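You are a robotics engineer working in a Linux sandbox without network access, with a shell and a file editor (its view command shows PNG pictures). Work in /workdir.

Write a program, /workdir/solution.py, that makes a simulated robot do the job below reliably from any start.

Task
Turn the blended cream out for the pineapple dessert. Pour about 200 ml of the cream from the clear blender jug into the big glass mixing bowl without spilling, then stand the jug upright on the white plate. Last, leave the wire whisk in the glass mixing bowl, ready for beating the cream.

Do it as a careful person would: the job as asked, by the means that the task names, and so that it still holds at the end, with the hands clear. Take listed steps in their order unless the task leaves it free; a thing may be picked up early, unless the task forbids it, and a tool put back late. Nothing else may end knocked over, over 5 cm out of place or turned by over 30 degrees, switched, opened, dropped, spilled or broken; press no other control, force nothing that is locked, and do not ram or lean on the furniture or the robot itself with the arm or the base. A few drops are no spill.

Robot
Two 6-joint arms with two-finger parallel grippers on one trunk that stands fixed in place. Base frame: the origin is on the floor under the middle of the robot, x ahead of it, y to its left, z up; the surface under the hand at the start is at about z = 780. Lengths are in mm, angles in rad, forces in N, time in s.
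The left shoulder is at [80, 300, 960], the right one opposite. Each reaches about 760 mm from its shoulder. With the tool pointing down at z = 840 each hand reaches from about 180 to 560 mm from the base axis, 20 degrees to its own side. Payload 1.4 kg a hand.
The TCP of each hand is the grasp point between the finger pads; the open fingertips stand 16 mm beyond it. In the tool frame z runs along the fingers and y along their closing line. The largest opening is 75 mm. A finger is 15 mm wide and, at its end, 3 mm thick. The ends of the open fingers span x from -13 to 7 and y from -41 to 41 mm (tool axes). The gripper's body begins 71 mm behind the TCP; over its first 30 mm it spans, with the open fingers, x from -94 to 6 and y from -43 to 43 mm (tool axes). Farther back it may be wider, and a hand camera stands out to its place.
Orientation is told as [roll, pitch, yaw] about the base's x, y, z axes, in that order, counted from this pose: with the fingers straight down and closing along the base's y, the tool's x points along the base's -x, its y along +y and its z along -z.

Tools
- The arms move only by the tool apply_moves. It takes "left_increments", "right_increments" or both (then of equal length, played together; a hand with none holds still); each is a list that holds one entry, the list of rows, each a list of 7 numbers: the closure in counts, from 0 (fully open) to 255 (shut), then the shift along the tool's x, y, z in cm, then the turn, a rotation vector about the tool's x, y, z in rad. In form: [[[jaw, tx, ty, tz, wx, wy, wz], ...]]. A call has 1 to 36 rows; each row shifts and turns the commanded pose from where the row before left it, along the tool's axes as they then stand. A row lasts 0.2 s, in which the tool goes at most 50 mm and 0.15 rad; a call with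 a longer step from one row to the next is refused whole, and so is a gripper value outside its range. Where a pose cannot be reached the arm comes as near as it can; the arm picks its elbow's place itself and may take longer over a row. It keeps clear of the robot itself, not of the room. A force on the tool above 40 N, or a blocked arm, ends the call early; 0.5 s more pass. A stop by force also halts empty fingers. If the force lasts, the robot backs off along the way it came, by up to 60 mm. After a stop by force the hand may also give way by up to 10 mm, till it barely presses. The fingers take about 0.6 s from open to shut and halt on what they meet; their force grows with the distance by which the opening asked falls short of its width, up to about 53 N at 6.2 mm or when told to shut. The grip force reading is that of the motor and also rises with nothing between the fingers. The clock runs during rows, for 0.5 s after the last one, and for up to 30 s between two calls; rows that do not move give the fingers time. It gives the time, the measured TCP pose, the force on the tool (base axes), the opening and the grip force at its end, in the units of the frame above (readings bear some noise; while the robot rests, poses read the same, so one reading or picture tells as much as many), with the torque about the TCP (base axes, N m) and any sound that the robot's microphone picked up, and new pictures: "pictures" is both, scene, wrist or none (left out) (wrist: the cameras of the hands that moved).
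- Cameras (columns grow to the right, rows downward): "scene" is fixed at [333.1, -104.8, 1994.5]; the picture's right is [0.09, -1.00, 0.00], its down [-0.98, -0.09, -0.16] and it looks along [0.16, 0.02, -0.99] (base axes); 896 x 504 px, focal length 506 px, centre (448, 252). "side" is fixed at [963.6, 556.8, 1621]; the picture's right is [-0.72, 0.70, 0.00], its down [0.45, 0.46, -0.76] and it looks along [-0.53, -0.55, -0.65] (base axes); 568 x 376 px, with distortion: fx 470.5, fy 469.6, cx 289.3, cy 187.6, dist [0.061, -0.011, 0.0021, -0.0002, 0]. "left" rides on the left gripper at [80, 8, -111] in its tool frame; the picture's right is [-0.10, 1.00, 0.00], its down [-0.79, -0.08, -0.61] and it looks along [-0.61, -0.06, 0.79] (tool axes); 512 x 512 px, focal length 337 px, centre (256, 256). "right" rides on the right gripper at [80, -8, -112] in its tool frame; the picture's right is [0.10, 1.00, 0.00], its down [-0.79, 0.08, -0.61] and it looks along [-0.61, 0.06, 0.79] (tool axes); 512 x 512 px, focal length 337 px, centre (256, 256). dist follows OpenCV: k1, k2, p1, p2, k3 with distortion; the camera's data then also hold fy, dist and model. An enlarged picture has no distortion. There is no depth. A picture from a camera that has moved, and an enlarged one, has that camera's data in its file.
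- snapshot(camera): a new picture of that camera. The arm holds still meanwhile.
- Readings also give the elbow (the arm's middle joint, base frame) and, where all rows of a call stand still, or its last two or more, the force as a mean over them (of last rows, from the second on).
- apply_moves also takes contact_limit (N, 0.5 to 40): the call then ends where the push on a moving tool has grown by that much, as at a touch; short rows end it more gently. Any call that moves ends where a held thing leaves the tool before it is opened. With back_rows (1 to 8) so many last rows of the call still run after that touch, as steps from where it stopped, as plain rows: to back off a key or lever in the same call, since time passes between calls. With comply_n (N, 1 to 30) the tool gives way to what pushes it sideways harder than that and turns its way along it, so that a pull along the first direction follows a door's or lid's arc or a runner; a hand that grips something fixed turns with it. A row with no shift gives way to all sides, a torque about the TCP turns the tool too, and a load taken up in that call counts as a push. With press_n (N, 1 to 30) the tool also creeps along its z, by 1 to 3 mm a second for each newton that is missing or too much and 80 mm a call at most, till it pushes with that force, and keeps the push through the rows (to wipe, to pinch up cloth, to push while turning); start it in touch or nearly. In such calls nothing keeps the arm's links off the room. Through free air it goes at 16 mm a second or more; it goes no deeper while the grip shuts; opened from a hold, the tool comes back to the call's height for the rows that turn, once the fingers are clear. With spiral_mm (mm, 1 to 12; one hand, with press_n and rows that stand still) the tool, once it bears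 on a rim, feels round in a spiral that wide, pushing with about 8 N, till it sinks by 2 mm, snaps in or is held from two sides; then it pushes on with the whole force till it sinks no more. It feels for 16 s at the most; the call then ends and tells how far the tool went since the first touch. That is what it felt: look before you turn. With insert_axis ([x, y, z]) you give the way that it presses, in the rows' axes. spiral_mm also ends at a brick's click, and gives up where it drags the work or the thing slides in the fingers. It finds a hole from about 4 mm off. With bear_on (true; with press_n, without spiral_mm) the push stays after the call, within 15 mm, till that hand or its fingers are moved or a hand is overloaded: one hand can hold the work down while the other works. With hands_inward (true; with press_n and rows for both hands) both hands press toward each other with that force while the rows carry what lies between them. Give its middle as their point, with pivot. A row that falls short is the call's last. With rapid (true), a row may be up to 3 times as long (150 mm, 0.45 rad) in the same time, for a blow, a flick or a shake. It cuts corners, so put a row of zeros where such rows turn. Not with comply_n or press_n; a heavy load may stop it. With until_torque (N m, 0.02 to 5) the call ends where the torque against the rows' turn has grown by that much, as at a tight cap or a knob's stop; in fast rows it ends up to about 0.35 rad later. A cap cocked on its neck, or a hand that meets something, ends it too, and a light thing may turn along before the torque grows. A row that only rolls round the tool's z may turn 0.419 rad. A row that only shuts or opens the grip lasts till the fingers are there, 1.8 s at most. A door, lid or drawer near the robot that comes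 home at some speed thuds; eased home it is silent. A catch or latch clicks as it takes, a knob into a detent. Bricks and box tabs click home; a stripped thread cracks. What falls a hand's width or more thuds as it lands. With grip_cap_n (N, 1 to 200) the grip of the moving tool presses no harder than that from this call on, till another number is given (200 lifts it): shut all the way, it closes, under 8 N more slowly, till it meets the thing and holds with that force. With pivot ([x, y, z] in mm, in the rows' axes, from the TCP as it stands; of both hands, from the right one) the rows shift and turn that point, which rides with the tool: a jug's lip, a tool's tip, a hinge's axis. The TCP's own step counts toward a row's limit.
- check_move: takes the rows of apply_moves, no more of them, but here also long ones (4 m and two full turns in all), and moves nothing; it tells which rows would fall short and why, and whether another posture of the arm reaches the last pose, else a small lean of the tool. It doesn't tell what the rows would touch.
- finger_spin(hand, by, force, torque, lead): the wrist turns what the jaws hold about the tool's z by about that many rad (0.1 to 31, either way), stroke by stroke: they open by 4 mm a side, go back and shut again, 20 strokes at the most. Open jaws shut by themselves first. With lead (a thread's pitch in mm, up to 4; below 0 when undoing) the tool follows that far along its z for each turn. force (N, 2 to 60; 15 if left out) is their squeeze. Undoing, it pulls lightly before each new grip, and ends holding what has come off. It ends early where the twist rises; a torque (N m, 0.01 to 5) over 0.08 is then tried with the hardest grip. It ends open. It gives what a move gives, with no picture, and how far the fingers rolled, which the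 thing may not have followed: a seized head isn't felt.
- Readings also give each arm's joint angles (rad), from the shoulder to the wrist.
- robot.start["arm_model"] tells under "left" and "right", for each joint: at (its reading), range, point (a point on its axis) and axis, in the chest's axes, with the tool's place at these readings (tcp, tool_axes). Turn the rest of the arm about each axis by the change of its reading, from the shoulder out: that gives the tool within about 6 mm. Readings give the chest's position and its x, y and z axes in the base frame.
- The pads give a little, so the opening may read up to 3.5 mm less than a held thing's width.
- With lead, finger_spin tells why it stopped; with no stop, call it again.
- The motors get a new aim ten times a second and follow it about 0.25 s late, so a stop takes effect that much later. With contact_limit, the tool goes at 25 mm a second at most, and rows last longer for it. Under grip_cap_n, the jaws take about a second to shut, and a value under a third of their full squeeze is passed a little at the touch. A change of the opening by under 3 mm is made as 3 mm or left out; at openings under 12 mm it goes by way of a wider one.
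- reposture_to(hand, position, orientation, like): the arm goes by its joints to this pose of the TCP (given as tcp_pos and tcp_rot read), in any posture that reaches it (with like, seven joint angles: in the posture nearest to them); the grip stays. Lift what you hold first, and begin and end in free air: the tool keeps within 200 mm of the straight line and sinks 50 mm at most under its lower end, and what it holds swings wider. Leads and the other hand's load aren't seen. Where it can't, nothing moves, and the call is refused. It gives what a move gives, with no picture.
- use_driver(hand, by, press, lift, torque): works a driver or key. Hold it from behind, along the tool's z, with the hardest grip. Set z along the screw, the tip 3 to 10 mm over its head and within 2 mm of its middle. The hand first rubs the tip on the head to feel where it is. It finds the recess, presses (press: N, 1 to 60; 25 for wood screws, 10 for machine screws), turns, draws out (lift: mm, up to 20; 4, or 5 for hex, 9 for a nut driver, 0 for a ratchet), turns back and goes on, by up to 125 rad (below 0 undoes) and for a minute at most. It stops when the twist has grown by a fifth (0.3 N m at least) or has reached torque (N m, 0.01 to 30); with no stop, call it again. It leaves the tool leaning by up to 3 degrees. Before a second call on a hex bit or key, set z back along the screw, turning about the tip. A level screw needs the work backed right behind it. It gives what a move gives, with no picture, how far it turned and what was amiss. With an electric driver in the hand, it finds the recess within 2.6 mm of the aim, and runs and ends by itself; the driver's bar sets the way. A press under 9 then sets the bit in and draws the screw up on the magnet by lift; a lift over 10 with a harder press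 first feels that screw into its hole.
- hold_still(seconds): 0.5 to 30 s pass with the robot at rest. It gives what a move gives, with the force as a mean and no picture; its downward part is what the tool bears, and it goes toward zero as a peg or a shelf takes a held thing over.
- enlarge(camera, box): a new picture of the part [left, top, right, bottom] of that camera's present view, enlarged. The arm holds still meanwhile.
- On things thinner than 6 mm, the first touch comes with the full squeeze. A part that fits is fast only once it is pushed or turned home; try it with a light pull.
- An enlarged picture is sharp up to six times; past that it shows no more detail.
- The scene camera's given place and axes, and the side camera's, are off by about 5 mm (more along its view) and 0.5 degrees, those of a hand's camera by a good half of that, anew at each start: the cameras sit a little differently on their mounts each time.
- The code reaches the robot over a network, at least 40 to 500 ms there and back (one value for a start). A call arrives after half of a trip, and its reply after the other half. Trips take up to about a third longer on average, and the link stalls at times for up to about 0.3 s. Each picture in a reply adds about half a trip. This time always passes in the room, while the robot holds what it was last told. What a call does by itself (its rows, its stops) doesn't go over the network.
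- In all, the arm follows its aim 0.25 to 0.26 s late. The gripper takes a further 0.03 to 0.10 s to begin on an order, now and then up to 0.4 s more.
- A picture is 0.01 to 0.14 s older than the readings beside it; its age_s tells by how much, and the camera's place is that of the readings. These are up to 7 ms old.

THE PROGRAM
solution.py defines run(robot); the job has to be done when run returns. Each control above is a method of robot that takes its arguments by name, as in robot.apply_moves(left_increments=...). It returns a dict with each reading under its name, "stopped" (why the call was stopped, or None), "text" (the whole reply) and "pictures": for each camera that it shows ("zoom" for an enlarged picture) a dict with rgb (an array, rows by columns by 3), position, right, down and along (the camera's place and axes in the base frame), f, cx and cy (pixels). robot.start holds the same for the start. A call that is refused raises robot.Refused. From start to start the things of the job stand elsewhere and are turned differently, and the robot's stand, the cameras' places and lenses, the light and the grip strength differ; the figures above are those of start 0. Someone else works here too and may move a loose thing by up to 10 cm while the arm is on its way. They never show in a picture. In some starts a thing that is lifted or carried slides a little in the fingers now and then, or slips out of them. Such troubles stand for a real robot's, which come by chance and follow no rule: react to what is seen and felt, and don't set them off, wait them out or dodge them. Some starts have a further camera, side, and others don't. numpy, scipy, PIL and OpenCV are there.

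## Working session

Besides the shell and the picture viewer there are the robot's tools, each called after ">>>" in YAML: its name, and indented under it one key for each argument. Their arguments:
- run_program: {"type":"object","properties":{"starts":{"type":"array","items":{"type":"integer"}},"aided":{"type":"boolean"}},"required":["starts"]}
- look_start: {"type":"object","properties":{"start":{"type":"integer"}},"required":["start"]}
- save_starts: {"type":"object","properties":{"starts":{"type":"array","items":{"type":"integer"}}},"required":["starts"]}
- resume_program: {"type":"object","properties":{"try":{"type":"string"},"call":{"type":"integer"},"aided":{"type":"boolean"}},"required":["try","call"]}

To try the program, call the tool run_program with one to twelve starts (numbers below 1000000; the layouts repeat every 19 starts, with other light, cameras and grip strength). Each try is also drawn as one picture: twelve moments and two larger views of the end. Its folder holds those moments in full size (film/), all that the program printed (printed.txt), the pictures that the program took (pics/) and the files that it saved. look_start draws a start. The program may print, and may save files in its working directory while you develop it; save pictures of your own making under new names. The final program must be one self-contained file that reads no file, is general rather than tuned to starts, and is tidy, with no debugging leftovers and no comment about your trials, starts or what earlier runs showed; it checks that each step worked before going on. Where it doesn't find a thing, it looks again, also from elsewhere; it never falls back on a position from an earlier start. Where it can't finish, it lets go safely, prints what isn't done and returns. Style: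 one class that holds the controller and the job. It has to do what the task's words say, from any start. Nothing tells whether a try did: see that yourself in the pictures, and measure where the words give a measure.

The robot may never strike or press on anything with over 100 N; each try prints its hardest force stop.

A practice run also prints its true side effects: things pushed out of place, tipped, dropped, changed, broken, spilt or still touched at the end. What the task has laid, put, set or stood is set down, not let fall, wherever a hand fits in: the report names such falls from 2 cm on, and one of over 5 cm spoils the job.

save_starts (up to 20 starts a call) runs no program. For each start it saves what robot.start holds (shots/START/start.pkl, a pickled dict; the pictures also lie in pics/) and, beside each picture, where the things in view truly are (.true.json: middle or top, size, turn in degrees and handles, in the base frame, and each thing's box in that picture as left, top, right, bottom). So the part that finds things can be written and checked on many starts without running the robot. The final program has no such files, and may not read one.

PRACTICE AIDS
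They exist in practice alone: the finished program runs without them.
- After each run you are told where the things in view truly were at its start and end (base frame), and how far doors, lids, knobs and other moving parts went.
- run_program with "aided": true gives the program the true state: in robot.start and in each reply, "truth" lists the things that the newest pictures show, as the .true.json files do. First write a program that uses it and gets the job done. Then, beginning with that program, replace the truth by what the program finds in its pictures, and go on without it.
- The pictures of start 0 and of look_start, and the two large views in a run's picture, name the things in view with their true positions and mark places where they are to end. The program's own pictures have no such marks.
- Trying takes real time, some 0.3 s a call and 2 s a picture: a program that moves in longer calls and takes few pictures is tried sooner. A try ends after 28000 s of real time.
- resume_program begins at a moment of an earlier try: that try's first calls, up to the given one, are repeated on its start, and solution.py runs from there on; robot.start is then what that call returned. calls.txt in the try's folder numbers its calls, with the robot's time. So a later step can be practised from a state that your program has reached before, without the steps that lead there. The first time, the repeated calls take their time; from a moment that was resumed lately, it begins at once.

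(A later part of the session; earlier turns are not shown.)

```bash
cd /workdir/dev; sed -n 420,730p job.py; cat dbg.py f3.py mk.sh u2.py
```

```text
    def carry(self, goal, land=False):
        """Take the held jug to goal; with land, let what is under it take its weight there."""
        hold = self.hold
        way = self.route(hold.arm, hold.grip, hold.pose, goal)
        shares = np.ones(len(way))
        if hold.standing:
            way, shares = np.vstack([[hold.pose] * 3, way]), np.r_[0.3, 0.6, 0.85, shares]
        if land:
            way, shares = np.vstack([way, [way[-1]] * 6]), np.r_[shares, 1 - ease(5), 0]
        hold.standing = land
        self.move_jug(way, shares * self.weight())

    def see_held(self, tie=True):
        """See where the held jug has really got to."""
        hold = self.hold
        for spread, tries in (([12, 12, 14, 0.06, 0.06, 0.06], 8000), ([30, 30, 30, 0.2, 0.2, 0.2], 60000)):
            found = self.look("jug", hold.origin, hold.R, spread, tries=tries, share=0.7)
            if found:
                if tie:
                    self.tie(found.origin, found.R)
                return found
        return None

    def set_down(self, goal):
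        """Stand the jug under the pose goal and let go; where the arm can hover there, line it up first."""
        hold = self.hold
        if self.bearing_ease(hold.arm, hold.grip, goal[:3], heading(goal[3])) > -0.2:
            self.carry(goal)
            for _ in range(4):
                if not self.see_held() or (np.linalg.norm(hold.pose[:2] - goal[:2]) < 4 and hold.R[2, 2] > np.cos(0.03)):
                    break
                goal = np.r_[goal[:3], hold.pose[3], 0]
                self.move_jug(hold.pose + (goal - hold.pose) * ease(5)[:, None])
            rest = np.r_[goal[:2], goal[2] - HOVER - 3, hold.pose[3], 0]
            way = np.vstack([hold.pose + (rest - hold.pose) * ease(12)[:, None], [rest] * 7])
            self.move_jug(way, self.weight() * np.r_[np.ones(12), 1 - ease(6), 0])
        else:
            rest = goal - [0, 0, HOVER, 0, 0]
            self.carry(rest, land=True)
        self.seen["jug"] = np.r_[rest[:2], goal[2] - HOVER], heading(rest[3])
        self.let_go(hold.arm, hold.nominal)

    def turn_jug(self, arm, grip, angle):
        """Pinch the rim and turn the jug where it stands."""
        if not self.reach_for(arm, grip):
            return
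        self.set_jaw(arm, SHUT)
        p, R = self.pose(arm)
        axis = p - R @ grip.axes.T @ grip.point
        swings = heading(angle * ease(int(abs(angle) / 0.05) + 5))
        self.play(arm, inverse(arm.side, axis + swings @ (p - axis), swings @ R)[0])
        origin, R = self.seen["jug"]
        self.seen["jug"] = origin, heading(angle) @ R
        self.let_go(arm, grip)

    def fetch_jug(self, goal_for):
        """Get the jug into a hand that can take it to goal_for(arm, grip, start); returns that pose."""
        grips = [(arm, grip) for arm in self.arms.values() for grip in HANDLE_GRIPS]
        for _ in range(10):
            hold = self.hold
            goal = goal_for(hold.arm, hold.nominal, hold.pose) if hold else None
            if goal is not None:
                return goal
            if not hold:
                for name in THINGS:
                    self.locate(name)
            takers = [grip for grip in grips if goal_for(*grip) is not None]
            if not takers:
                raise RuntimeError("no arm can bring the jug to where it is needed")
            if hold:
                goal = self.swapping_goal(hold.arm, hold.nominal, hold.pose, takers)
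                if goal is None:
                    raise RuntimeError("there is no place to pass the jug on")
                self.set_down(goal)
                continue
            origin, R = self.seen["jug"]
            start = np.r_[origin, yaw_of(R), 0]
            handy = sorted((grip for grip in grips if self.approach_ease(*grip, origin, R) > 0),
                           key=lambda grip: -self.approach_ease(*grip, origin, R))
            grip = next((grip for grip in handy if goal_for(*grip, start) is not None), None) \
                or next((grip for grip in handy if self.swapping_goal(*grip, start, takers) is not None), None)
            if grip:
                self.take_jug(*grip)
                continue
            turning = self.best_turn(takers)
            if turning is None:
                raise RuntimeError("no hand can get at the jug's handle")
            self.turn_jug(*turning)
        raise RuntimeError("the jug could not be taken by its handle")

    # ------------------------------------------------------------ pouring

    def tip(self, yaw, tilt, step):
        """Tilt the jug about its lip over the bowl, by about a step a row."""
        hold = self.hold
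        goal = self.over_bowl(hold.pose[3] + wrap(yaw - hold.pose[3]), tilt)
        shift = np.linalg.norm(lip_of(goal) - lip_of(hold.pose))
        n = int(1.5 * max(abs(tilt - hold.pose[4]) / step, shift / 8)) + 3
        load = self.weight()
        self.volume = min(self.volume, volume_kept(tilt))
        self.move_jug(hold.pose + (goal - hold.pose) * ease(n)[:, None], np.linspace(load, self.weight(), n))

    def watch_lip(self, yaw, tie):
        """The jug as it is seen over the bowl, and how far its lip is from where it belongs."""
        found = self.see_held(tie)
        if not found:
            self.tip(yaw, REST_TILT, 0.05)
            raise RuntimeError("the jug does not show over the bowl")
        return found, np.linalg.norm(found.origin + found.R @ LIP - lip_of(self.over_bowl(yaw, tilt_of(found.R))))

    def pour_to(self, yaw, tilt):
        """Tip the jug by small steps up to a tilt and let the cream run. Returns the tilt that was reached."""
        hold = self.hold
        onset = min(tilt_to_keep(self.volume), tilt) - 0.05
        for k in range(4):
            self.tip(yaw, onset - 0.02, 0.035)
            self.watch_lip(yaw, True)
            self.tip(yaw, onset, 0.02)
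            found, astray = self.watch_lip(yaw, False)
            if astray < 14:
                break
        for _ in range(12):
            missing = tilt - tilt_of(found.R)
            if missing < 0.004 or astray > 35:
                break
            self.tip(yaw, hold.pose[4] + (min(missing - 0.008, 0.04) if missing > 0.02 else missing), 0.008)
            found, astray = self.watch_lip(yaw, False)
        if astray < 35:
            self.reading = self.robot.hold_still(seconds=7)
        return tilt_of(found.R)

    def gauge(self, yaw):
        """Tip the jug back, let the cream settle and measure what is left."""
        self.tip(yaw, REST_TILT, 0.05)
        self.reading = self.robot.hold_still(seconds=4)
        self.volume = self.measure_cream([self.watch_lip(yaw, True)[0]])

    def pour_cream(self):
        """Pour in portions, each a little short of what is still wanted, and measure after each."""
        if self.keep is None:
            self.volume = self.measure_standing()
            self.keep = max(self.volume - PORTION - 3, 20)
        goal = self.fetch_jug(self.pouring_goal)
        self.carry(goal)
        yaw, tilt = goal[3], tilt_to_keep(self.keep) - 0.02
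        self.watch_lip(yaw, True)
        for _ in range(5):
            before = self.seen["bowl"][0]
            self.locate("bowl")
            if np.linalg.norm(self.seen["bowl"][0] - before) > 20:
                raise RuntimeError("the bowl has been moved")
            reached = self.pour_to(yaw, tilt)
            self.gauge(yaw)
            if self.volume < self.keep + 8:
                return
            tilt = reached + min(tilt_to_keep(self.keep) - tilt_to_keep(self.volume), 0.05)
        raise RuntimeError("too little cream has come out")

    # ------------------------------------------------------------ the jug on the plate

    def on_plate(self):
        jug, plate = self.locate("jug"), self.locate("plate")
        return np.linalg.norm((jug.origin - plate.origin)[:2]) < 30

    def place_jug(self):
        if self.hold or not self.on_plate():
            self.set_down(self.fetch_jug(self.plate_goal))
            if not self.on_plate():
                raise RuntimeError("the jug does not stand in the middle of the plate")

    # ------------------------------------------------------------ the whisk

    def bowl_goal(self, arm, grip):
        """Pose of the whisk with its wires on the bowl's floor and its handle on the rim that suits this grip best."""
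        yaws, rolls = (a.ravel() for a in np.meshgrid(np.radians(np.arange(-180, 180, 10.0)), np.arange(-0.9, 1, 0.15)))
        axes = heading(yaws, 0.47) @ turn(np.multiply.outer(rolls, [1.0, 0, 0]))
        origins = self.seen["bowl"][0] + 28 * heading(yaws)[..., 0] + 42 * UP - 92 * axes[..., 0]
        around = self.posts("whisk", "bowl")
        rim = np.c_[self.seen["bowl"][0][:2] + circle(112, 0, 36)[1:, :2], np.tile([9, TABLE + BOWL_HEIGHT], (36, 1))]
        merit = np.minimum(self.approach_ease(arm, grip, origins, axes, around),
                           self.approach_ease(arm, grip, origins + 60 * UP, axes, around))
        origins, axes, merit = (a[merit > 0] for a in (origins, axes, merit))
        merit *= self.approach_ease(arm, grip, origins, axes, rim).clip(max=0.4) / (1 + np.abs((axes @ grip.axes)[:, 2, 1]))
        return (origins[merit.argmax()], axes[merit.argmax()]) if (merit > 0).any() else None

    def table_goal(self, arm, grip):
        """A free place on the table where this grip can leave the whisk for the other hand."""
        x, y, yaws = (a.ravel() for a in np.meshgrid(np.arange(430, 600, 30.0), np.arange(-100, 110, 30.0),
                                                     np.radians(np.arange(-180, 180, 15.0))))
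        origins, axes = np.c_[x, y, TABLE + WHISK_HEIGHT + 0 * x], heading(yaws, WHISK_SLOPE)
        balls = place(WHISK_BALLS, origins, axes)
        room = np.maximum(*gaps(balls, WHISK_BALLS[:, 3], self.posts("whisk"))).min((-1, -2))
        merit = np.min([(room - 15) / 25, (balls[..., 0].min(-1) - 400) / 25,
                        self.approach_ease(arm, grip, origins, axes)], 0)
        origins, axes, merit = (a[merit > 0] for a in (origins, axes, merit))
        other = next(other for other in self.arms.values() if other is not arm)
        handy = [self.approach_ease(other, g, origins, axes) for g in WHISK_GRIPS if self.bowl_goal(other, g)]
        merit = np.minimum(merit, np.max([0 * merit, *handy], 0))
        return (origins[merit.argmax()], axes[merit.argmax()]) if (merit > 0).any() else None

    def plan_whisk(self):
        """Arm, grip and the function that gives its goal: the bowl if it can be reached."""
        options = [(min(self.approach_ease(arm, grip, *self.seen["whisk"]), 0.5) * grip.liking, arm, grip)
                   for arm in self.arms.values() for grip in WHISK_GRIPS]
        options.sort(key=lambda option: -option[0])
        for goal_for in (self.bowl_goal, self.table_goal):
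            for merit, arm, grip in options:
                if merit > 0 and goal_for(arm, grip):
                    return arm, grip, goal_for
        raise RuntimeError("no hand can get at the whisk")

    def carry_whisk(self, origin, R):
        """Bring the held whisk to hover over this pose."""
        arm, grip = self.hold.arm, self.hold.nominal
        carried = np.c_[(WHISK_BALLS[:, :3] - grip.point) @ grip.axes, WHISK_BALLS[:, 3]]
        arm.trim = np.zeros(6)
        if self.hold.standing:
            self.hold.standing = False
            p, axes = self.pose(arm)
            self.straight(arm, p - 35 * axes[:, 2] + 40 * UP, step=12)
        if self.gap(arm) > 12:
            self.travel(arm, self.hand_at(arm, grip, origin, R, 0, 110)[0], carried=carried)
        if self.gap(arm) <= 12:
            self.let_go(arm, grip)
            raise RuntimeError("the whisk has slipped out of the fingers")

    def lay_whisk(self, origin, R):
        """Lower the hovering whisk into this pose and let go."""
        arm = self.hold.arm
        aim = origin + R @ self.hold.nominal.point
        self.straight(arm, aim + 55 * UP, step=12)
        self.trim(arm)
        self.set_jaw(arm, SHUT)
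        found = self.look("whisk", origin + 50 * UP, R, [14, 14, 3, 0.05, 0.05, 0.06], tries=12000, share=0.7)
        if found:
            aim[:2] += np.clip(origin - found.origin, -30, 30)[:2]
        self.straight(arm, aim + 35 * UP, step=8)
        self.straight(arm, aim - 8 * UP, step=5)
        self.let_go(arm, self.hold.nominal)

    def take_whisk(self):
        self.locate("whisk")
        arm, grip, goal_for = self.plan_whisk()
        if not self.reach_for(arm, grip):
            raise RuntimeError("the whisk has been moved")
        self.set_jaw(arm, SHUT)
        if not 14 < self.gap(arm) < 24:
            self.let_go(arm, grip)
            raise RuntimeError("the fingers have missed the whisk's handle")
        self.hold = SimpleNamespace(arm=arm, nominal=grip, goal_for=goal_for, standing=True,
                                    home=self.seen.pop("whisk"))

    def place_whisk(self):
        self.locate("bowl")
        if not self.hold:
            self.take_whisk()
        hold, bowl = self.hold, self.seen["bowl"][0]
        goal = hold.goal_for(hold.arm, hold.nominal)
        if not goal:
            self.put_back()
            raise RuntimeError("the whisk cannot be brought to the bowl")
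        self.carry_whisk(*goal)
        if np.linalg.norm(self.locate("bowl").origin[:2] - bowl[:2]) > 15:
            raise RuntimeError("the bowl has been moved")
        self.lay_whisk(*goal)
        if hold.goal_for == self.table_goal:
            raise RuntimeError("the whisk has only been passed on to the other hand")
        if not self.look("whisk", *goal, [20, 20, 6, 0.1, 0.1, 0.2], tries=30000, share=0.7):
            raise RuntimeError("the whisk does not lie in the bowl")

    # ------------------------------------------------------------ the job

    def survey(self):
        """Take the hands out of the view and find the jug."""
        for arm in self.arms.values():
            self.straight(arm, arm.command[0] + [-40, 0, 70], step=45, jaw=AJAR)
            self.play(arm, arm.aim + (PARKED - arm.aim) * ease(12)[:, None])
        self.back = max(self.back, self.locate("jug").origin[0] + 50)

    def put_back(self):
        """Return what is in a hand to where it was taken from."""
        if self.hold and self.hold.nominal.thing == "jug":
            self.set_down(self.hold.home + [0, 0, HOVER, 0, 0])
        elif self.hold:
            self.carry_whisk(*self.hold.home)
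            self.lay_whisk(*self.hold.home)

    def achieve(self, step):
        """Try a step until it has worked. Returns what went wrong last if it never does."""
        for _ in range(5):
            try:
                return step()
            except (RuntimeError, self.robot.Refused) as error:
                trouble = str(error)
        return trouble

    def run(self):
        steps = [(self.survey, "finding the jug"), (self.pour_cream, "pouring the cream"),
                 (self.place_jug, "standing the jug on the plate"), (self.place_whisk, "leaving the whisk in the bowl"),
                 (self.place_jug, "checking that the jug still stands on the plate")]
        for k, (step, _) in enumerate(steps):
            trouble = self.achieve(step)
            if trouble:
                self.achieve(self.put_back)
                print(f"Stopped because {trouble}. Not done: {', '.join(title for _, title in steps[k:])}.")
                return
        print("The cream is poured, the jug stands on the plate and the whisk lies in the bowl.")


# ======== development logging ========
import pickle, time, traceback, os
np.set_printoptions(linewidth=200, suppress=True, precision=1)
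LOG = open('log.txt', 'w')
def log(*a):
    print(*a, file=LOG); LOG.flush()
class Counted:
    def __init__(s, robot, n=0): s.r = robot; s.n = n; s.start = robot.start; s.Refused = robot.Refused; s.last = robot.start; s.truth = {}; s.note(robot.start)
    def note(s, r):
        t = r.get('truth')
        if t:
            for x in (t['things'] if isinstance(t, dict) else t): s.truth[x['name']] = x
    def __getattr__(s, k):
        f = getattr(s.r, k)
        def g(**kw):
            s.n += 1; r = f(**kw); s.last = r if 'time' in r else s.last; s.note(r)
            if r.get('stopped'): log('  !! call', s.n, 'stopped:', r['stopped'])
            for line in r.get('text', '').split('\n'):
                if 'sound' in line.lower() or 'hear' in line.lower() or 'short' in line.lower(): log('  ~~ call', s.n, line[:200])
            return r
        return g
NAMES = dict(jug='blender jug', bowl='glass mixing bowl', plate='side plate', whisk='whisk')
def fp(o, R): return '(%.0f %.0f %.0f y%.1f t%.1f s%.1f)' % (*o, np.degrees(yaw_of(R)), np.degrees(tilt_of(R)), np.degrees(np.arcsin(R[2, 1])))
def show(a):
    if isinstance(a, SimpleNamespace):
        if hasattr(a, 'side'): return a.name
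        if hasattr(a, 'score'): return fp(a.origin, a.R) + ' %.3f' % a.score
        if hasattr(a, 'point'):
            return next((f'{n}{k}' for n in ('HANDLE_GRIPS', 'RIM_GRIPS', 'WHISK_GRIPS') for k, g in enumerate(globals().get(n, [])) if g is a), 'grip')
    if isinstance(a, np.ndarray):
        if a.shape == (5,): return '[%.0f %.0f %.0f y%.1f t%.1f]' % (*a[:3], *np.degrees(a[3:]))
        if a.size > 6: return '<%s>' % 'x'.join(map(str, a.shape))
        return str(np.round(a, 2).tolist())
    if isinstance(a, (tuple, list)): return '(' + ', '.join(map(show, a)) + ')'
    if isinstance(a, float): return '%.2f' % a
    if callable(a): return a.__name__
    return str(a)[:60]
DEPTH = [0]
def traced(name):
    f = getattr(CreamJob, name, None)
    if f is None: return
    if isinstance(CreamJob.__dict__[name], staticmethod): f = (lambda f0: lambda self, *a, **k: f0(*a, **k))(f)
    def g(self, *a, **k):
        log('  ' * DEPTH[0] + f'[{self.robot.n}|{self.robot.last.get("time", 0):.0f}s] {name}', *map(show, a))
        DEPTH[0] += 1
        try: r = f(self, *a, **k)
        except RuntimeError as e:
            if DEPTH[0] == 1: log('  !! RAISED', e)
            raise
        finally: DEPTH[0] -= 1
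        if r is not None: log('  ' * DEPTH[0] + f'  {name} ->', show(r))
        return r
    g.__name__ = name
    setattr(CreamJob, name, g)
for _n in TRACE if 'TRACE' in globals() else ('search take_jug turn_jug set_down let_go carry fetch_jug reach_for pour_to pour_cream measure_cream plan_whisk measure_standing take_whisk put_back lay_whisk place_jug place_whisk recover give_up').split(): traced(_n)
_fit = fit
FITS = []
def fit(picture, outline, origin, R, spread, rng, tries=6000, keep=3):
    r = _fit(picture, outline, origin, R, spread, rng, tries, keep)
    name = next((n for n, t in THINGS.items() if t.outline is outline), '?')
    cam = 'wrist' if picture['position'][2] < 1500 and picture['position'][0] < 800 and picture['rgb'].shape[0] == picture['rgb'].shape[1] else 'fixed'
    d = R.T @ (r.origin - origin)
    log('  ' * DEPTH[0] + f'[{JOB[0].robot.n}] fit {name} f{picture["f"]:.0f}', show(r), 'd', np.round(d), np.round(np.degrees(turn_vector(R.T @ r.R)), 1))
    FITS.append((JOB[0].robot.n, name, origin, R, spread, r.origin, r.R, r.score, JOB[0].robot.truth.get(NAMES.get(name)), {k: picture[k] for k in ('f', 'cx', 'cy', 'position')})); pickle.dump(FITS, open('fits.pkl', 'wb'))
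    return r
_play = CreamJob.play
def play(self, arm, path, load=None, jaw=None):
    ok = _play(self, arm, path, load, jaw)
    if VERBOSE or not ok or arm.load or (self.pose(arm)[0][2] < 1000 and len(path) and arm.aim is not None):
        p, R = self.pose(arm); a, B = forward(arm.side, arm.aim)[:2]
        log('  ' * DEPTH[0] + f'[{self.robot.n}] {arm.name} at', np.round(p), 'err', np.round(p - a), np.round(np.degrees(turn_vector(R @ B.T)), 1), 'lag %.0f' % np.linalg.norm(p - arm.command[0]), 'gap', self.gap(arm), 'F', self.reading[arm.name + '_contact_force'])
    return ok
CreamJob.play = play
JOB = [None]; VERBOSE = False
def checkpoint(job, tag):
    d = {k: v for k, v in job.__dict__.items() if k not in ('robot',)}
    pickle.dump(d, open(f'ck_{tag}.pkl', 'wb')); log('CHECKPOINT', tag, 'call', job.robot.n)
def restore(robot, path):
    job = CreamJob.__new__(CreamJob); job.__dict__.update(pickle.load(open(path, 'rb'))); job.robot = Counted(robot); JOB[0] = job
    return job
def begin(robot):
    JOB[0] = CreamJob(Counted(robot)); return JOB[0]
def guarded(f):
    def run(robot):
        try: f(robot)
        except Exception: log(traceback.format_exc()); print('EXC')
    return run

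_mc = CreamJob.measure_cream
def measure_cream(self, jugs, up=None):
    jugs = list(jugs)
    if len(jugs) > 1: log('   each', [_mc(self, [j], up) for j in jugs])
    return _mc(self, jugs, up)
CreamJob.measure_cream = measure_cream
_ach=CreamJob.achieve
def achieve(self,step):
    r=_ach(self,step); checkpoint(self,step.__name__); return r
CreamJob.achieve=achieve
@guarded
def run(robot):
    j=begin(robot); j.run()
    if not j.hold:
        log('FINAL keep',j.keep,'wedge',j.volume,'upright',j.measure_standing())
        j.locate('bowl')
#!/bin/bash
cd /workdir/dev; cat sol.py job.py dbg.py "$@" > ../solution.py; python -c "import ast;ast.parse(open('/workdir/solution.py').read())"
exec(open('/workdir/dev/sol.py').read())
from util import *
import glob,pickle,time,sys
np.set_printoptions(linewidth=200,suppress=True,precision=2)
NAMES=dict(jug='blender jug',bowl='glass mixing bowl',plate='side plate',whisk='whisk')
def truepose(i,name,T=None):
    t=(T or truth(i))[NAMES[name]]; y=np.radians(t['yaw'])
    if name=='jug': return np.array([*t['centre'][:2],780.])+heading(y)@[19.5,0,0],heading(y)
    if name=='whisk': return np.array([*t['centre'][:2],799.7]),heading(y,-.073)
    return np.array([*t['centre'][:2],780.]),np.eye(3)
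def draw(c,o,R,M,s=1,im=None,col=(255,0,0)):
    im=cv2.resize(c['rgb'],None,fx=s,fy=s,interpolation=cv2.INTER_CUBIC) if im is None else im
    u,v,_=trace(c,M,o[None],R[None])
    for a,b in zip(u[0],v[0]):
        if abs(a)<3000 and abs(b)<3000: cv2.circle(im,(int(((a+.5)*s-.5)*16),int(((b+.5)*s-.5)*16)),16,col,-1,cv2.LINE_AA,4)
    return im
def pic(path,near):
    c=load(path.replace('.png','')); c['maps']=line_maps(c,near); return c
def fp(o, R): return '(%.0f %.0f %.0f y%.1f t%.1f s%.1f)' % (*o, np.degrees(yaw_of(R)), np.degrees(tilt_of(R)), np.degrees(np.arcsin(R[2, 1])))
rng=np.random.default_rng(0)
def runfits(run):
    """fits logged in a run, each with its picture path"""
    F=pickle.load(open(f'/workdir/runs/{run}/fits.pkl','rb')); P=[p for p in sorted(glob.glob(f'/workdir/runs/{run}/pics/*.png')) if not p.split('/')[-1].startswith('000')]
    return F,P
```

```bash
cd /workdir; ls runs | tail -12; ls runs/029* | head -60; cat dev/mock.py; nproc; free -g
```

```text
023_start5
024_start5
025_start5
026_start5
027_start5
028_start5
029_start0
029_start1
029_start10
029_start2
029_start7
029_start9
runs/029_start0:
calls.txt
ck_place_jug.pkl
ck_place_whisk.pkl
ck_pour_cream.pkl
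ck_survey.pkl
film
film.png
fits.pkl
log.txt
pics
printed.txt
solution.py

runs/029_start1:
calls.txt
ck_pour_cream.pkl
ck_put_back.pkl
ck_survey.pkl
film
film.png
fits.pkl
log.txt
pics
printed.txt
solution.py

runs/029_start10:
calls.txt
ck_place_jug.pkl
ck_place_whisk.pkl
ck_pour_cream.pkl
ck_survey.pkl
film
film.png
fits.pkl
log.txt
pics
printed.txt
solution.py

runs/029_start2:
calls.txt
ck_place_jug.pkl
ck_place_whisk.pkl
ck_pour_cream.pkl
ck_put_back.pkl
ck_survey.pkl
film
film.png
fits.pkl
log.txt
pics
printed.txt
solution.py

runs/029_start7:
calls.txt
ck_place_jug.pkl
ck_place_whisk.pkl
exec(open('u2.py').read()); exec(open('job.py').read())
import traceback
class Mock:
    class Refused(Exception): pass
    def __init__(s,i,shift=None):
        s.start=pickle.load(open('../shots/0/start.pkl','rb')); s.t=0; s.n=0; s.r=dict(s.start); s.notes=[]; s.world={n:truepose(i,n) for n in THINGS}; s.V=275; s.minm=9; s.maxsag=0; s.minc=(999,'')
        for n,d in (shift or {}).items(): s.world[n]=(s.world[n][0]+d,s.world[n][1])
        s.cmd={h:(np.array(s.start[h+'_tcp_pos']),Rotation.from_euler('xyz',s.start[h+'_tcp_rot']).as_matrix()@POINTING_DOWN) for h in SIDES}
    def hold_still(s,seconds): s.t+=seconds; s.n+=1; return s.r
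    def apply_moves(s,pictures=None,**kw):
        (k,rows),=kw.items(); h=k.split('_')[0]; rows=rows[0]; assert 1<=len(rows)<=36; p,R=s.cmd[h]; arm=s.job.arms[h]
        for r in rows:
            assert np.linalg.norm(r[1:4])<=5 and np.linalg.norm(r[4:])<=.15 and np.isfinite(r).all()
            p,R=p+R@np.array(r[1:4])*10,R@turn(r[4:]); m=inverse(arm.side,p,R)[1]; s.minm=min(s.minm,m)
        s.cmd[h]=p,R; s.t+=.2*len(rows)+.7; s.n+=1; s.r=dict(s.r); s.r['stopped']=None
        a,B=forward(arm.side,arm.aim)[:2]; s.r[h+'_tcp_pos']=a; s.r[h+'_tcp_rot']=Rotation.from_matrix(B@POINTING_DOWN.T).as_euler('xyz'); s.r[h+'_finger_gap']=15 if rows[-1][0]==255 else 40
        return s.r
class MJ(CreamJob):
    def look(s,name,origin,R,*a,**k): s.robot.t+=1; return SimpleNamespace(origin=origin,R=R,score=.4,picture=None)
    def search(s,name): o,R=s.robot.world[name]; return SimpleNamespace(origin=o,R=R,score=.4,picture=None)
    def measure_cream(s,jugs,up=None): return s.robot.V
    def play(s,arm,path,load=None,jaw=None):
        path=np.array(path); held=[s.hold.nominal.thing] if s.hold else []
        m=np.minimum(path-LOWER,UPPER-path).min()
        if m<.02: s.robot.notes.append(f'!limit{m:.2f}@{sys._getframe(2).f_code.co_name}')
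        if sys._getframe(1).f_code.co_name=='travel':
            c=clearance(arm.side,path,s.posts(*held)).min()
            if c<s.robot.minc[0]: s.robot.minc=(round(c),sys._getframe(2).f_code.co_name)
        r=super().play(arm,path,load,jaw)
        s.robot.maxsag=max(s.robot.maxsag,np.linalg.norm(arm.command[0]-forward(arm.side,arm.aim)[0]))
        if s.hold and s.hold.nominal.thing=='jug': s.robot.V=min(s.robot.V,volume_kept(s.hold.pose[4]) if s.hold.pose[4]>1 else 999)
        return r
    def take_jug(s,arm,grip): s.robot.notes.append(f'take{arm.name[0]}{"+-"[grip is HANDLE_GRIPS[1]]}'); super().take_jug(arm,grip)
    def turn_jug(s,arm,grip,a): s.robot.notes.append(f'turn{arm.name[0]}{np.degrees(a):.0f}'); super().turn_jug(arm,grip,a)
    def set_down(s,g): s.robot.notes.append('down%s(%d,%d,%d)'%('' if s.bearing_ease(s.hold.arm,s.hold.grip,g[:3],heading(g[3]))>-.2 else '!',*g[:2],np.degrees(g[3]))); super().set_down(g)
    def lay_whisk(s,o,R):
        g=s.hold.nominal; s.robot.notes.append(f'whisk{s.hold.arm.name[0]}{[k for k,x in enumerate(WHISK_GRIPS) if x is g][0]}y{np.degrees(yaw_of(R)):.0f}'); s.robot.world['whisk']=o,R; super().lay_whisk(o,R)
def go(i,shift=None):
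    r=Mock(i,shift); j=MJ(r); r.job=j; t=time.time(); import io,contextlib; b=io.StringIO()
    try:
        with contextlib.redirect_stdout(b): j.run()
    except Exception: traceback.print_exc()
    out=b.getvalue().strip(); ok=out.startswith('The cream')
    return ok,f"{i} {shift or ''} {' '.join(r.notes)} V{r.V:.0f} t{r.t:.0f} n{r.n} m{r.minm:.2f} sag{r.maxsag:.0f} c{r.minc} cpu{time.time()-t:.0f} "+('' if ok else out[:70])
if __name__=='__main__':
    for i in map(int,sys.argv[1:]) if sys.argv[1:] else range(19): print(go(i)[1],flush=True)
2
               total        used        free      shared  buff/cache   available
Mem:               3           0           3           0           0           3
Swap:              0           0           0
```

```bash
cd /workdir/runs; cat 029_start1/log.txt | head -50; echo; grep -n -A60 "place_whisk" 029_start2/log.txt | head -70; cat /workdir/dev/util.py
```

```text
[1] left at [357. 300. 953.] err [-2. -0. -3.] [ 0.   0.5 -0.1] lag 3 gap 39.9 F [2.4, 0.7, -1.3]
[3] right at [ 356. -302.  949.] err [-1.  0. -5.] [ 0.   0.9 -0.1] lag 5 gap 39.9 F [0.3, -0.7, -1.7]
[4|9s] search jug
  [5] fit jug f611 (634 -52 779 y-5.7 t0.3 s-0.4) 0.433 d [ 14. -72.  -1.] [-0.4  0.3 -5.7]
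  [6] fit jug f1314 (635 -48 780 y-2.2 t-0.1 s-0.4) 0.473 d [ 0.  4. -0.] [-0.4 -0.1  3.5]
  search -> (635 -48 780 y-2.2 t-0.1 s-0.4) 0.473
CHECKPOINT survey call 6
[6|9s] pour_cream
  [6|9s] measure_standing
    [7] fit jug f1308 (635 -50 780 y-3.4 t-0.0 s-0.4) 0.480 d [ 0. -2. -0.] [-0.4 -0.  -1.1]
    [9] fit jug f337 (674 -61 810 y-2.4 t-1.6 s-2.3) 0.244 d [39. -9. 30.] [-2.3 -1.7  1. ]
    [11] fit jug f954 (670 -63 813 y-3.4 t-2.0 s-3.4) 0.435 d [-4. -2.  3.] [-1.1 -0.3 -0.9]
    [14] fit jug f337 (627 -24 768 y-4.5 t2.1 s1.9) 0.315 d [ -9.  25. -12.] [ 1.9  2.  -1.1]
    [16] fit jug f886 (629 -23 766 y-4.0 t1.8 s1.5) 0.465 d [ 2.  0. -1.] [-0.4 -0.3  0.5]
    [17|28s] measure_cream ((635 -50 780 y-3.4 t-0.0 s-0.4) 0.480) [0.0, 0.0, 1.0]
      measure_cream -> 250.00
    [17|28s] measure_cream ((670 -63 813 y-3.4 t-2.0 s-3.4) 0.435) [0.0, 0.0, 1.0]
      measure_cream -> 251.00
    [17|28s] measure_cream ((629 -23 766 y-4.0 t1.8 s1.5) 0.465) [0.0, 0.0, 1.0]
      measure_cream -> 255.00
   each [250.0, 251.0, 255.0]
    [17|28s] measure_cream ((635 -50 780 y-3.4 t-0.0 s-0.4) 0.480, (670 -63 813 y-3.4 t-2.0 s-3.4) 0.435, (629 -23 766 y-4.0 t1.8 s1.5) 0.465) [0.0, 0.0, 1.0]
      measure_cream -> 252.00
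    measure_standing -> 252.00
  [17|28s] fetch_jug pouring_goal
    [18] fit jug f1308 (635 -49 780 y-4.3 t-0.0 s-0.4) 0.477 d [ 0.  0. -0.] [-0.4 -0.  -0.9]
    [18|28s] search bowl
      [21] fit bowl f337 (549 -376 768 y-0.0 t2.8 s2.1) 0.344 d [ -41. -116.  -12.] [2.1 2.8 0. ]
      [22] fit bowl f2060 (551 -395 780 y-0.0 t0.1 s0.2) 0.254 d [  2. -20.  -0.] [ 0.2  0.1 -0. ]
      search -> (551 -395 780 y-0.0 t0.1 s0.2) 0.254
    [22|32s] search plate
      [23] fit plate f607 (485 235 777 y0.0 t0.4 s-0.3) 0.554 d [-55. -45.  -3.] [-0.3  0.4  0. ]
      [24] fit plate f1276 (487 237 779 y0.0 t0.1 s-0.6) 0.557 d [ 2.  2. -1.] [-0.6  0.1 -0. ]
      search -> (487 237 779 y0.0 t0.1 s-0.6) 0.557
    [24|32s] search whisk
      [27] fit whisk f337 (417 -56 809 y84.7 t1.4 s1.3) 0.441 d [-42. -36.  12.] [ 3.2  5.5 84.6]
      [28] fit whisk f1286 (441 -60 800 y91.4 t-4.4 s-0.1) 0.233 d [ -2. -24.   0.] [ 0.4 -0.2  6.7]
      [29] fit whisk f687 (515 -232 799 y76.1 t-4.4 s0.0) 0.298 d [  55. -212.   -4.] [ 5.7 -0.1 75.9]
      [30] fit whisk f1466 (518 -235 799 y74.1 t-4.3 s-0.0) 0.231 d [-3. -4. -0.] [-0.2 -0.1 -2. ]
      [31] fit whisk f648 (457 -70 798 y90.1 t-4.3 s-0.1) 0.421 d [ -3. -50.  -1.] [ 6.6 -0.2 89.9]
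      [32] fit whisk f1292 (434 -69 799 y88.7 t-4.6 s-0.1) 0.221 d [ 1. 23. -1.] [-0.2 -0.4 -1.4]
      [35] fit whisk f337 (279 269 796 y73.6 t-5.5 s2.2) 0.328 d [-181.  289.    9.] [ 8.1  0.2 73.2]
      [36] fit whisk f935 (230 224 800 y54.5 t-3.5 s0.1) 0.225 d [-57.  34.   4.] [ -1.2   0.6 -19. ]
      [39] fit whisk f337 (429 -51 802 y87.4 t-2.2 s1.5) 0.454 d [-31. -31.   5.] [ 6.   2.8 87.2]
      [40] fit whisk f1281 (434 -65 799 y88.4 t-4.5 s-0.1) 0.243 d [-13.  -6.   0.] [-0.1 -0.3  1. ]
      [43] fit whisk f337 (491 -119 799 y98.0 t-6.9 s-0.7) 0.405 d [ 31. -99.  -3.] [ 8.9 -2.6 97.7]
      [44] fit whisk f1343 (438 -65 799 y89.8 t-3.8 s0.1) 0.234 d [61. 44. -5.] [-0.5  0.4 -8.3]
  !! RAISED the whisk is nowhere to be seen
[44|73s] pour_cream
  [44|73s] fetch_jug pouring_goal

180:[152|304s] place_whisk
181-  [153] fit bowl f1678 (635 -248 779 y-8.8 t-0.4 s0.6) 0.266 d [-2. -4. -1.] [ 0.6 -0.4 -0.5]
182-  [153|304s] take_whisk
183-    [154] fit whisk f1289 (477 -77 799 y-87.1 t-3.6 s0.3) 0.237 d [16.  4. -1.] [0.3 0.6 0.1]
184-    [154|304s] search whisk
185-      [157] fit whisk f337 (458 -76 784 y-83.5 t-4.7 s0.5) 0.433 d [ -3. -56. -16.] [ -6.   -0.7 -83.3]
186-      [158] fit whisk f1315 (474 -71 799 y-83.3 t-4.6 s-0.1) 0.232 d [-3. 16. -0.] [-0.  -0.4  0.2]
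187-      [159] fit whisk f703 (379 -165 806 y-130.7 t-4.5 s-0.1) 0.319 d [ -81. -145.   13.] [ -10.    -0.  -130.3]
188-      [160] fit whisk f1468 (376 -167 800 y-130.1 t-3.9 s-0.0) 0.286 d [ 4. -0. -0.] [0.  0.3 0.5]
189-      search -> (376 -167 800 y-130.1 t-3.9 s-0.0) 0.286
190-    [160|313s] plan_whisk
191-      plan_whisk -> (right, WHISK_GRIPS5, bowl_goal)
192-    [160|313s] reach_for right WHISK_GRIPS5
193-      [161] right at [ 417. -119.  937.] err [-0.  0.  5.] [-0.  -0.6 -0.6] lag 5 gap 39.6 F [0.1, -0.6, 1.4]
194-      [162] right at [ 421. -116.  909.] err [3. 1. 7.] [-0.  -0.6 -0.6] lag 7 gap 39.6 F [-0.2, 0.0, 1.8]
195-      [163] fit whisk f337 (376 -155 817 y-128.1 t-5.1 s-0.8) 0.040 d [-9. -8.  7.] [-0.7 -0.9  2.1]
196-      [164] right at [ 415. -120.  935.] err [-2. -0. -6.] [-0.6  0.9 -0.4] lag 7 gap 39.6 F [-0.1, 0.1, -2.9]
197-      reach_for -> False
198-  !! RAISED the whisk has been moved
199:[165|329s] place_whisk
200-  [166] fit bowl f1678 (638 -246 781 y-6.9 t-0.6 s0.6) 0.262 d [2. 3. 1.] [ 0.6 -0.6  2. ]
201-  [166|329s] take_whisk
202-    [167] fit whisk f1468 (374 -170 800 y-130.2 t-4.1 s0.1) 0.282 d [ 3. -0.  0.] [ 0.1  0.  -0.1]
203-    [167|329s] plan_whisk
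204-      plan_whisk -> (right, WHISK_GRIPS5, bowl_goal)
205-    [167|329s] reach_for right WHISK_GRIPS5
206-      [168] right at [ 416. -123.  938.] err [ 1. -1.  6.] [ 0.  -0.4 -0.8] lag 6 gap 39.6 F [-1.9, -1.1, 0.3]
207-      [169] right at [ 418. -119.  908.] err [1. 1. 7.] [ 0.2 -0.7 -0.4] lag 7 gap 39.6 F [-0.1, -0.4, 1.7]
208-      [170] fit whisk f337 (380 -163 816 y-124.7 t-3.1 s-1.0) 0.049 d [-8.  0.  7.] [-0.6  1.1  5.5]
209-      [171] right at [ 414. -122.  934.] err [-1. -1. -7.] [-0.6  0.8 -0.5] lag 7 gap 39.6 F [-0.3, 0.1, -3.8]
210-      reach_for -> False
211-  !! RAISED the whisk has been moved
212:[172|341s] place_whisk
213-  [173] fit bowl f1669 (636 -248 780 y-7.2 t-0.5 s0.5) 0.262 d [-1. -2. -0.] [ 0.5 -0.5 -0.3]
214-  [173|341s] take_whisk
215-    [174] fit whisk f1474 (374 -170 800 y-130.1 t-4.2 s-0.1) 0.284 d [1. 0. 0.] [-0.1 -0.   0.1]
216-    [174|341s] plan_whisk
217-      plan_whisk -> (right, WHISK_GRIPS5, bowl_goal)
218-    [174|341s] reach_for right WHISK_GRIPS5
219-      [175] right at [ 415. -123.  938.] err [ 0. -1.  7.] [ 0.3 -0.7 -0.6] lag 7 gap 39.6 F [-3.2, -1.9, 0.6]
220-      [176] right at [ 417. -121.  907.] err [ 0. -1.  5.] [ 0.2 -0.7 -0.4] lag 5 gap 39.6 F [0.1, 0.0, 0.8]
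221-      [177] fit whisk f337 (373 -160 817 y-127.7 t-3.2 s-1.9) 0.038 d [-7. -7.  8.] [-1.7  0.9  2.6]
222-      [178] right at [ 413. -124.  934.] err [-2. -1. -7.] [-0.4  0.7 -0.4] lag 8 gap 39.6 F [0.6, 0.1, -2.5]
223-      reach_for -> False
224-  !! RAISED the whisk has been moved
225:[179|352s] place_whisk
226-  [180] fit bowl f1678 (638 -245 781 y-6.9 t-0.6 s0.6) 0.259 d [1. 3. 1.] [ 0.6 -0.6  0.3]
227-  [180|352s] take_whisk
228-    [181] fit whisk f1481 (376 -168 800 y-129.9 t-3.8 s0.2) 0.291 d [-3.  0.  1.] [0.2 0.4 0.2]
229-    [181|352s] plan_whisk
230-      plan_whisk -> (right, WHISK_GRIPS5, bowl_goal)
231-    [181|352s] reach_for right WHISK_GRIPS5
232-      [182] right at [ 417. -122.  940.] err [ 0. -2.  8.] [ 0.1 -0.7 -0.6] lag 9 gap 39.6 F [0.3, -1.3, 1.3]
233-      [183] right at [ 420. -118.  908.] err [ 1. -0.  7.] [ 0.1 -0.8 -0.4] lag 7 gap 39.6 F [-0.3, -1.0, 0.9]
234-      [184] fit whisk f337 (376 -159 817 y-128.1 t-6.2 s-0.9) 0.043 d [-6. -6.  8.] [-0.7 -2.1  1.9]
235-      [185] right at [ 416. -121.  936.] err [-1. -1. -5.] [-0.6  0.5 -0.4] lag 6 gap 39.6 F [-0.3, 0.2, -1.6]
236-      reach_for -> False
237-  !! RAISED the whisk has been moved
238:[186|364s] place_whisk
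239-  [187] fit bowl f1669 (636 -247 780 y-7.1 t-0.5 s0.5) 0.259 d [-1. -2. -0.] [ 0.5 -0.5 -0.1]
240-  [187|364s] take_whisk
241-    [188] fit whisk f1474 (375 -169 800 y-130.1 t-3.8 s-0.1) 0.291 d [ 1. -0.  0.] [-0.1  0.4 -0.2]
242-    [188|364s] plan_whisk
243-      plan_whisk -> (right, WHISK_GRIPS5, bowl_goal)
244-    [188|364s] reach_for right WHISK_GRIPS5
245-      [189] right at [ 416. -124.  937.] err [-0. -4.  6.] [-0.1 -0.4 -0.6] lag 7 gap 39.6 F [-0.3, -0.8, 0.8]
246-      [190] right at [ 419. -120.  909.] err [ 1. -2.  7.] [-0.  -0.6 -0.4] lag 7 gap 39.6 F [0.1, -1.2, 2.4]
247-      [191] fit whisk f337 (376 -156 812 y-127.8 t-3.5 s-1.4) 0.034 d [-10.  -8.   3.] [-1.3  0.7  2.4]
248-      [192] right at [ 415. -122.  936.] err [-1. -1. -6.] [-0.7  0.8 -0.2] lag 6 gap 39.6 F [0.9, -0.1, -2.6]
249-      reach_for -> False
import json, pickle, numpy as np, cv2
from PIL import Image
def load(path):
    c=json.load(open(path+'.json'))
    for k in ('position','right','down','along','dist'):
        if k in c: c[k]=np.array(c[k],float)
    c['rgb']=np.array(Image.open(path+'.png').convert('RGB'))
    return c
def proj(c,P):
    d=np.asarray(P,float)-c['position']
    z=d@c['along']; x=d@c['right']/z; y=d@c['down']/z
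    if 'dist' in c and c['dist'] is not None:
        k1,k2,p1,p2,k3=c['dist']; r2=x*x+y*y; g=1+k1*r2+k2*r2*r2+k3*r2**3
        x,y=x*g+2*p1*x*y+p2*(r2+2*x*x), y*g+p1*(r2+2*y*y)+2*p2*x*y
    return np.stack([c['cx']+c['f']*x-.5,c['cy']+c.get('fy',c['f'])*y-.5],-1)
def rectify(c,o,ex,ey,xr,yr,s=4,grid=10):
    xs=np.arange(xr[0],xr[1],1/s); ys=np.arange(yr[1],yr[0],-1/s)
    P=np.asarray(o)+xs[None,:,None]*np.asarray(ex)+ys[:,None,None]*np.asarray(ey)
    uv=proj(c,P).astype(np.float32)
    im=cv2.remap(c['rgb'],uv[...,0],uv[...,1],cv2.INTER_CUBIC)
    if grid:
        ov=im.copy()
        for x in range(int(np.ceil(xr[0]/grid))*grid,xr[1],grid):
            u=int((x-xr[0])*s); cv2.line(ov,(u,0),(u,im.shape[0]),(255,0,0) if x%50==0 else (0,255,255),1)
        for y in range(int(np.ceil(yr[0]/grid))*grid,yr[1],grid):
            v=int((yr[1]-y)*s); cv2.line(ov,(0,v),(im.shape[1],v),(255,0,0) if y%50==0 else (0,255,255),1)
        im=cv2.addWeighted(im,.75,ov,.25,0)
        for x in range(int(np.ceil(xr[0]/50))*50,xr[1],50): cv2.putText(im,str(x),(int((x-xr[0])*s),12),0,.45,(255,0,0),1)
        for y in range(int(np.ceil(yr[0]/50))*50,yr[1],50): cv2.putText(im,str(y),(0,int((yr[1]-y)*s)),0,.45,(255,0,0),1)
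    return im
def save(im,p='/tmp/a.png'): Image.fromarray(np.ascontiguousarray(im)).save(p)
def truth(i):
    out={}
    for cam in ('side','scene'):
        try: out.update({t['name']:t for t in json.load(open(f'/workdir/shots/{i%19}/pics/000_{cam}.true.json'))['things']})
        except FileNotFoundError: pass
    return out
def sheet(ims,cols,w=None,p='/tmp/a.png'):
    ims=[np.array(Image.open(i).convert('RGB')) if isinstance(i,str) else i for i in ims]
    if w: ims=[cv2.resize(i,(w,int(round(i.shape[0]*w/i.shape[1]))),interpolation=cv2.INTER_AREA) for i in ims]
    H=max(i.shape[0] for i in ims); W=max(i.shape[1] for i in ims); rows=-(-len(ims)//cols)
    out=np.zeros((H*rows,W*cols,3),np.uint8)
    for k,i in enumerate(ims): out[k//cols*H:k//cols*H+i.shape[0],k%cols*W:k%cols*W+i.shape[1]]=i
    save(out,p)
```

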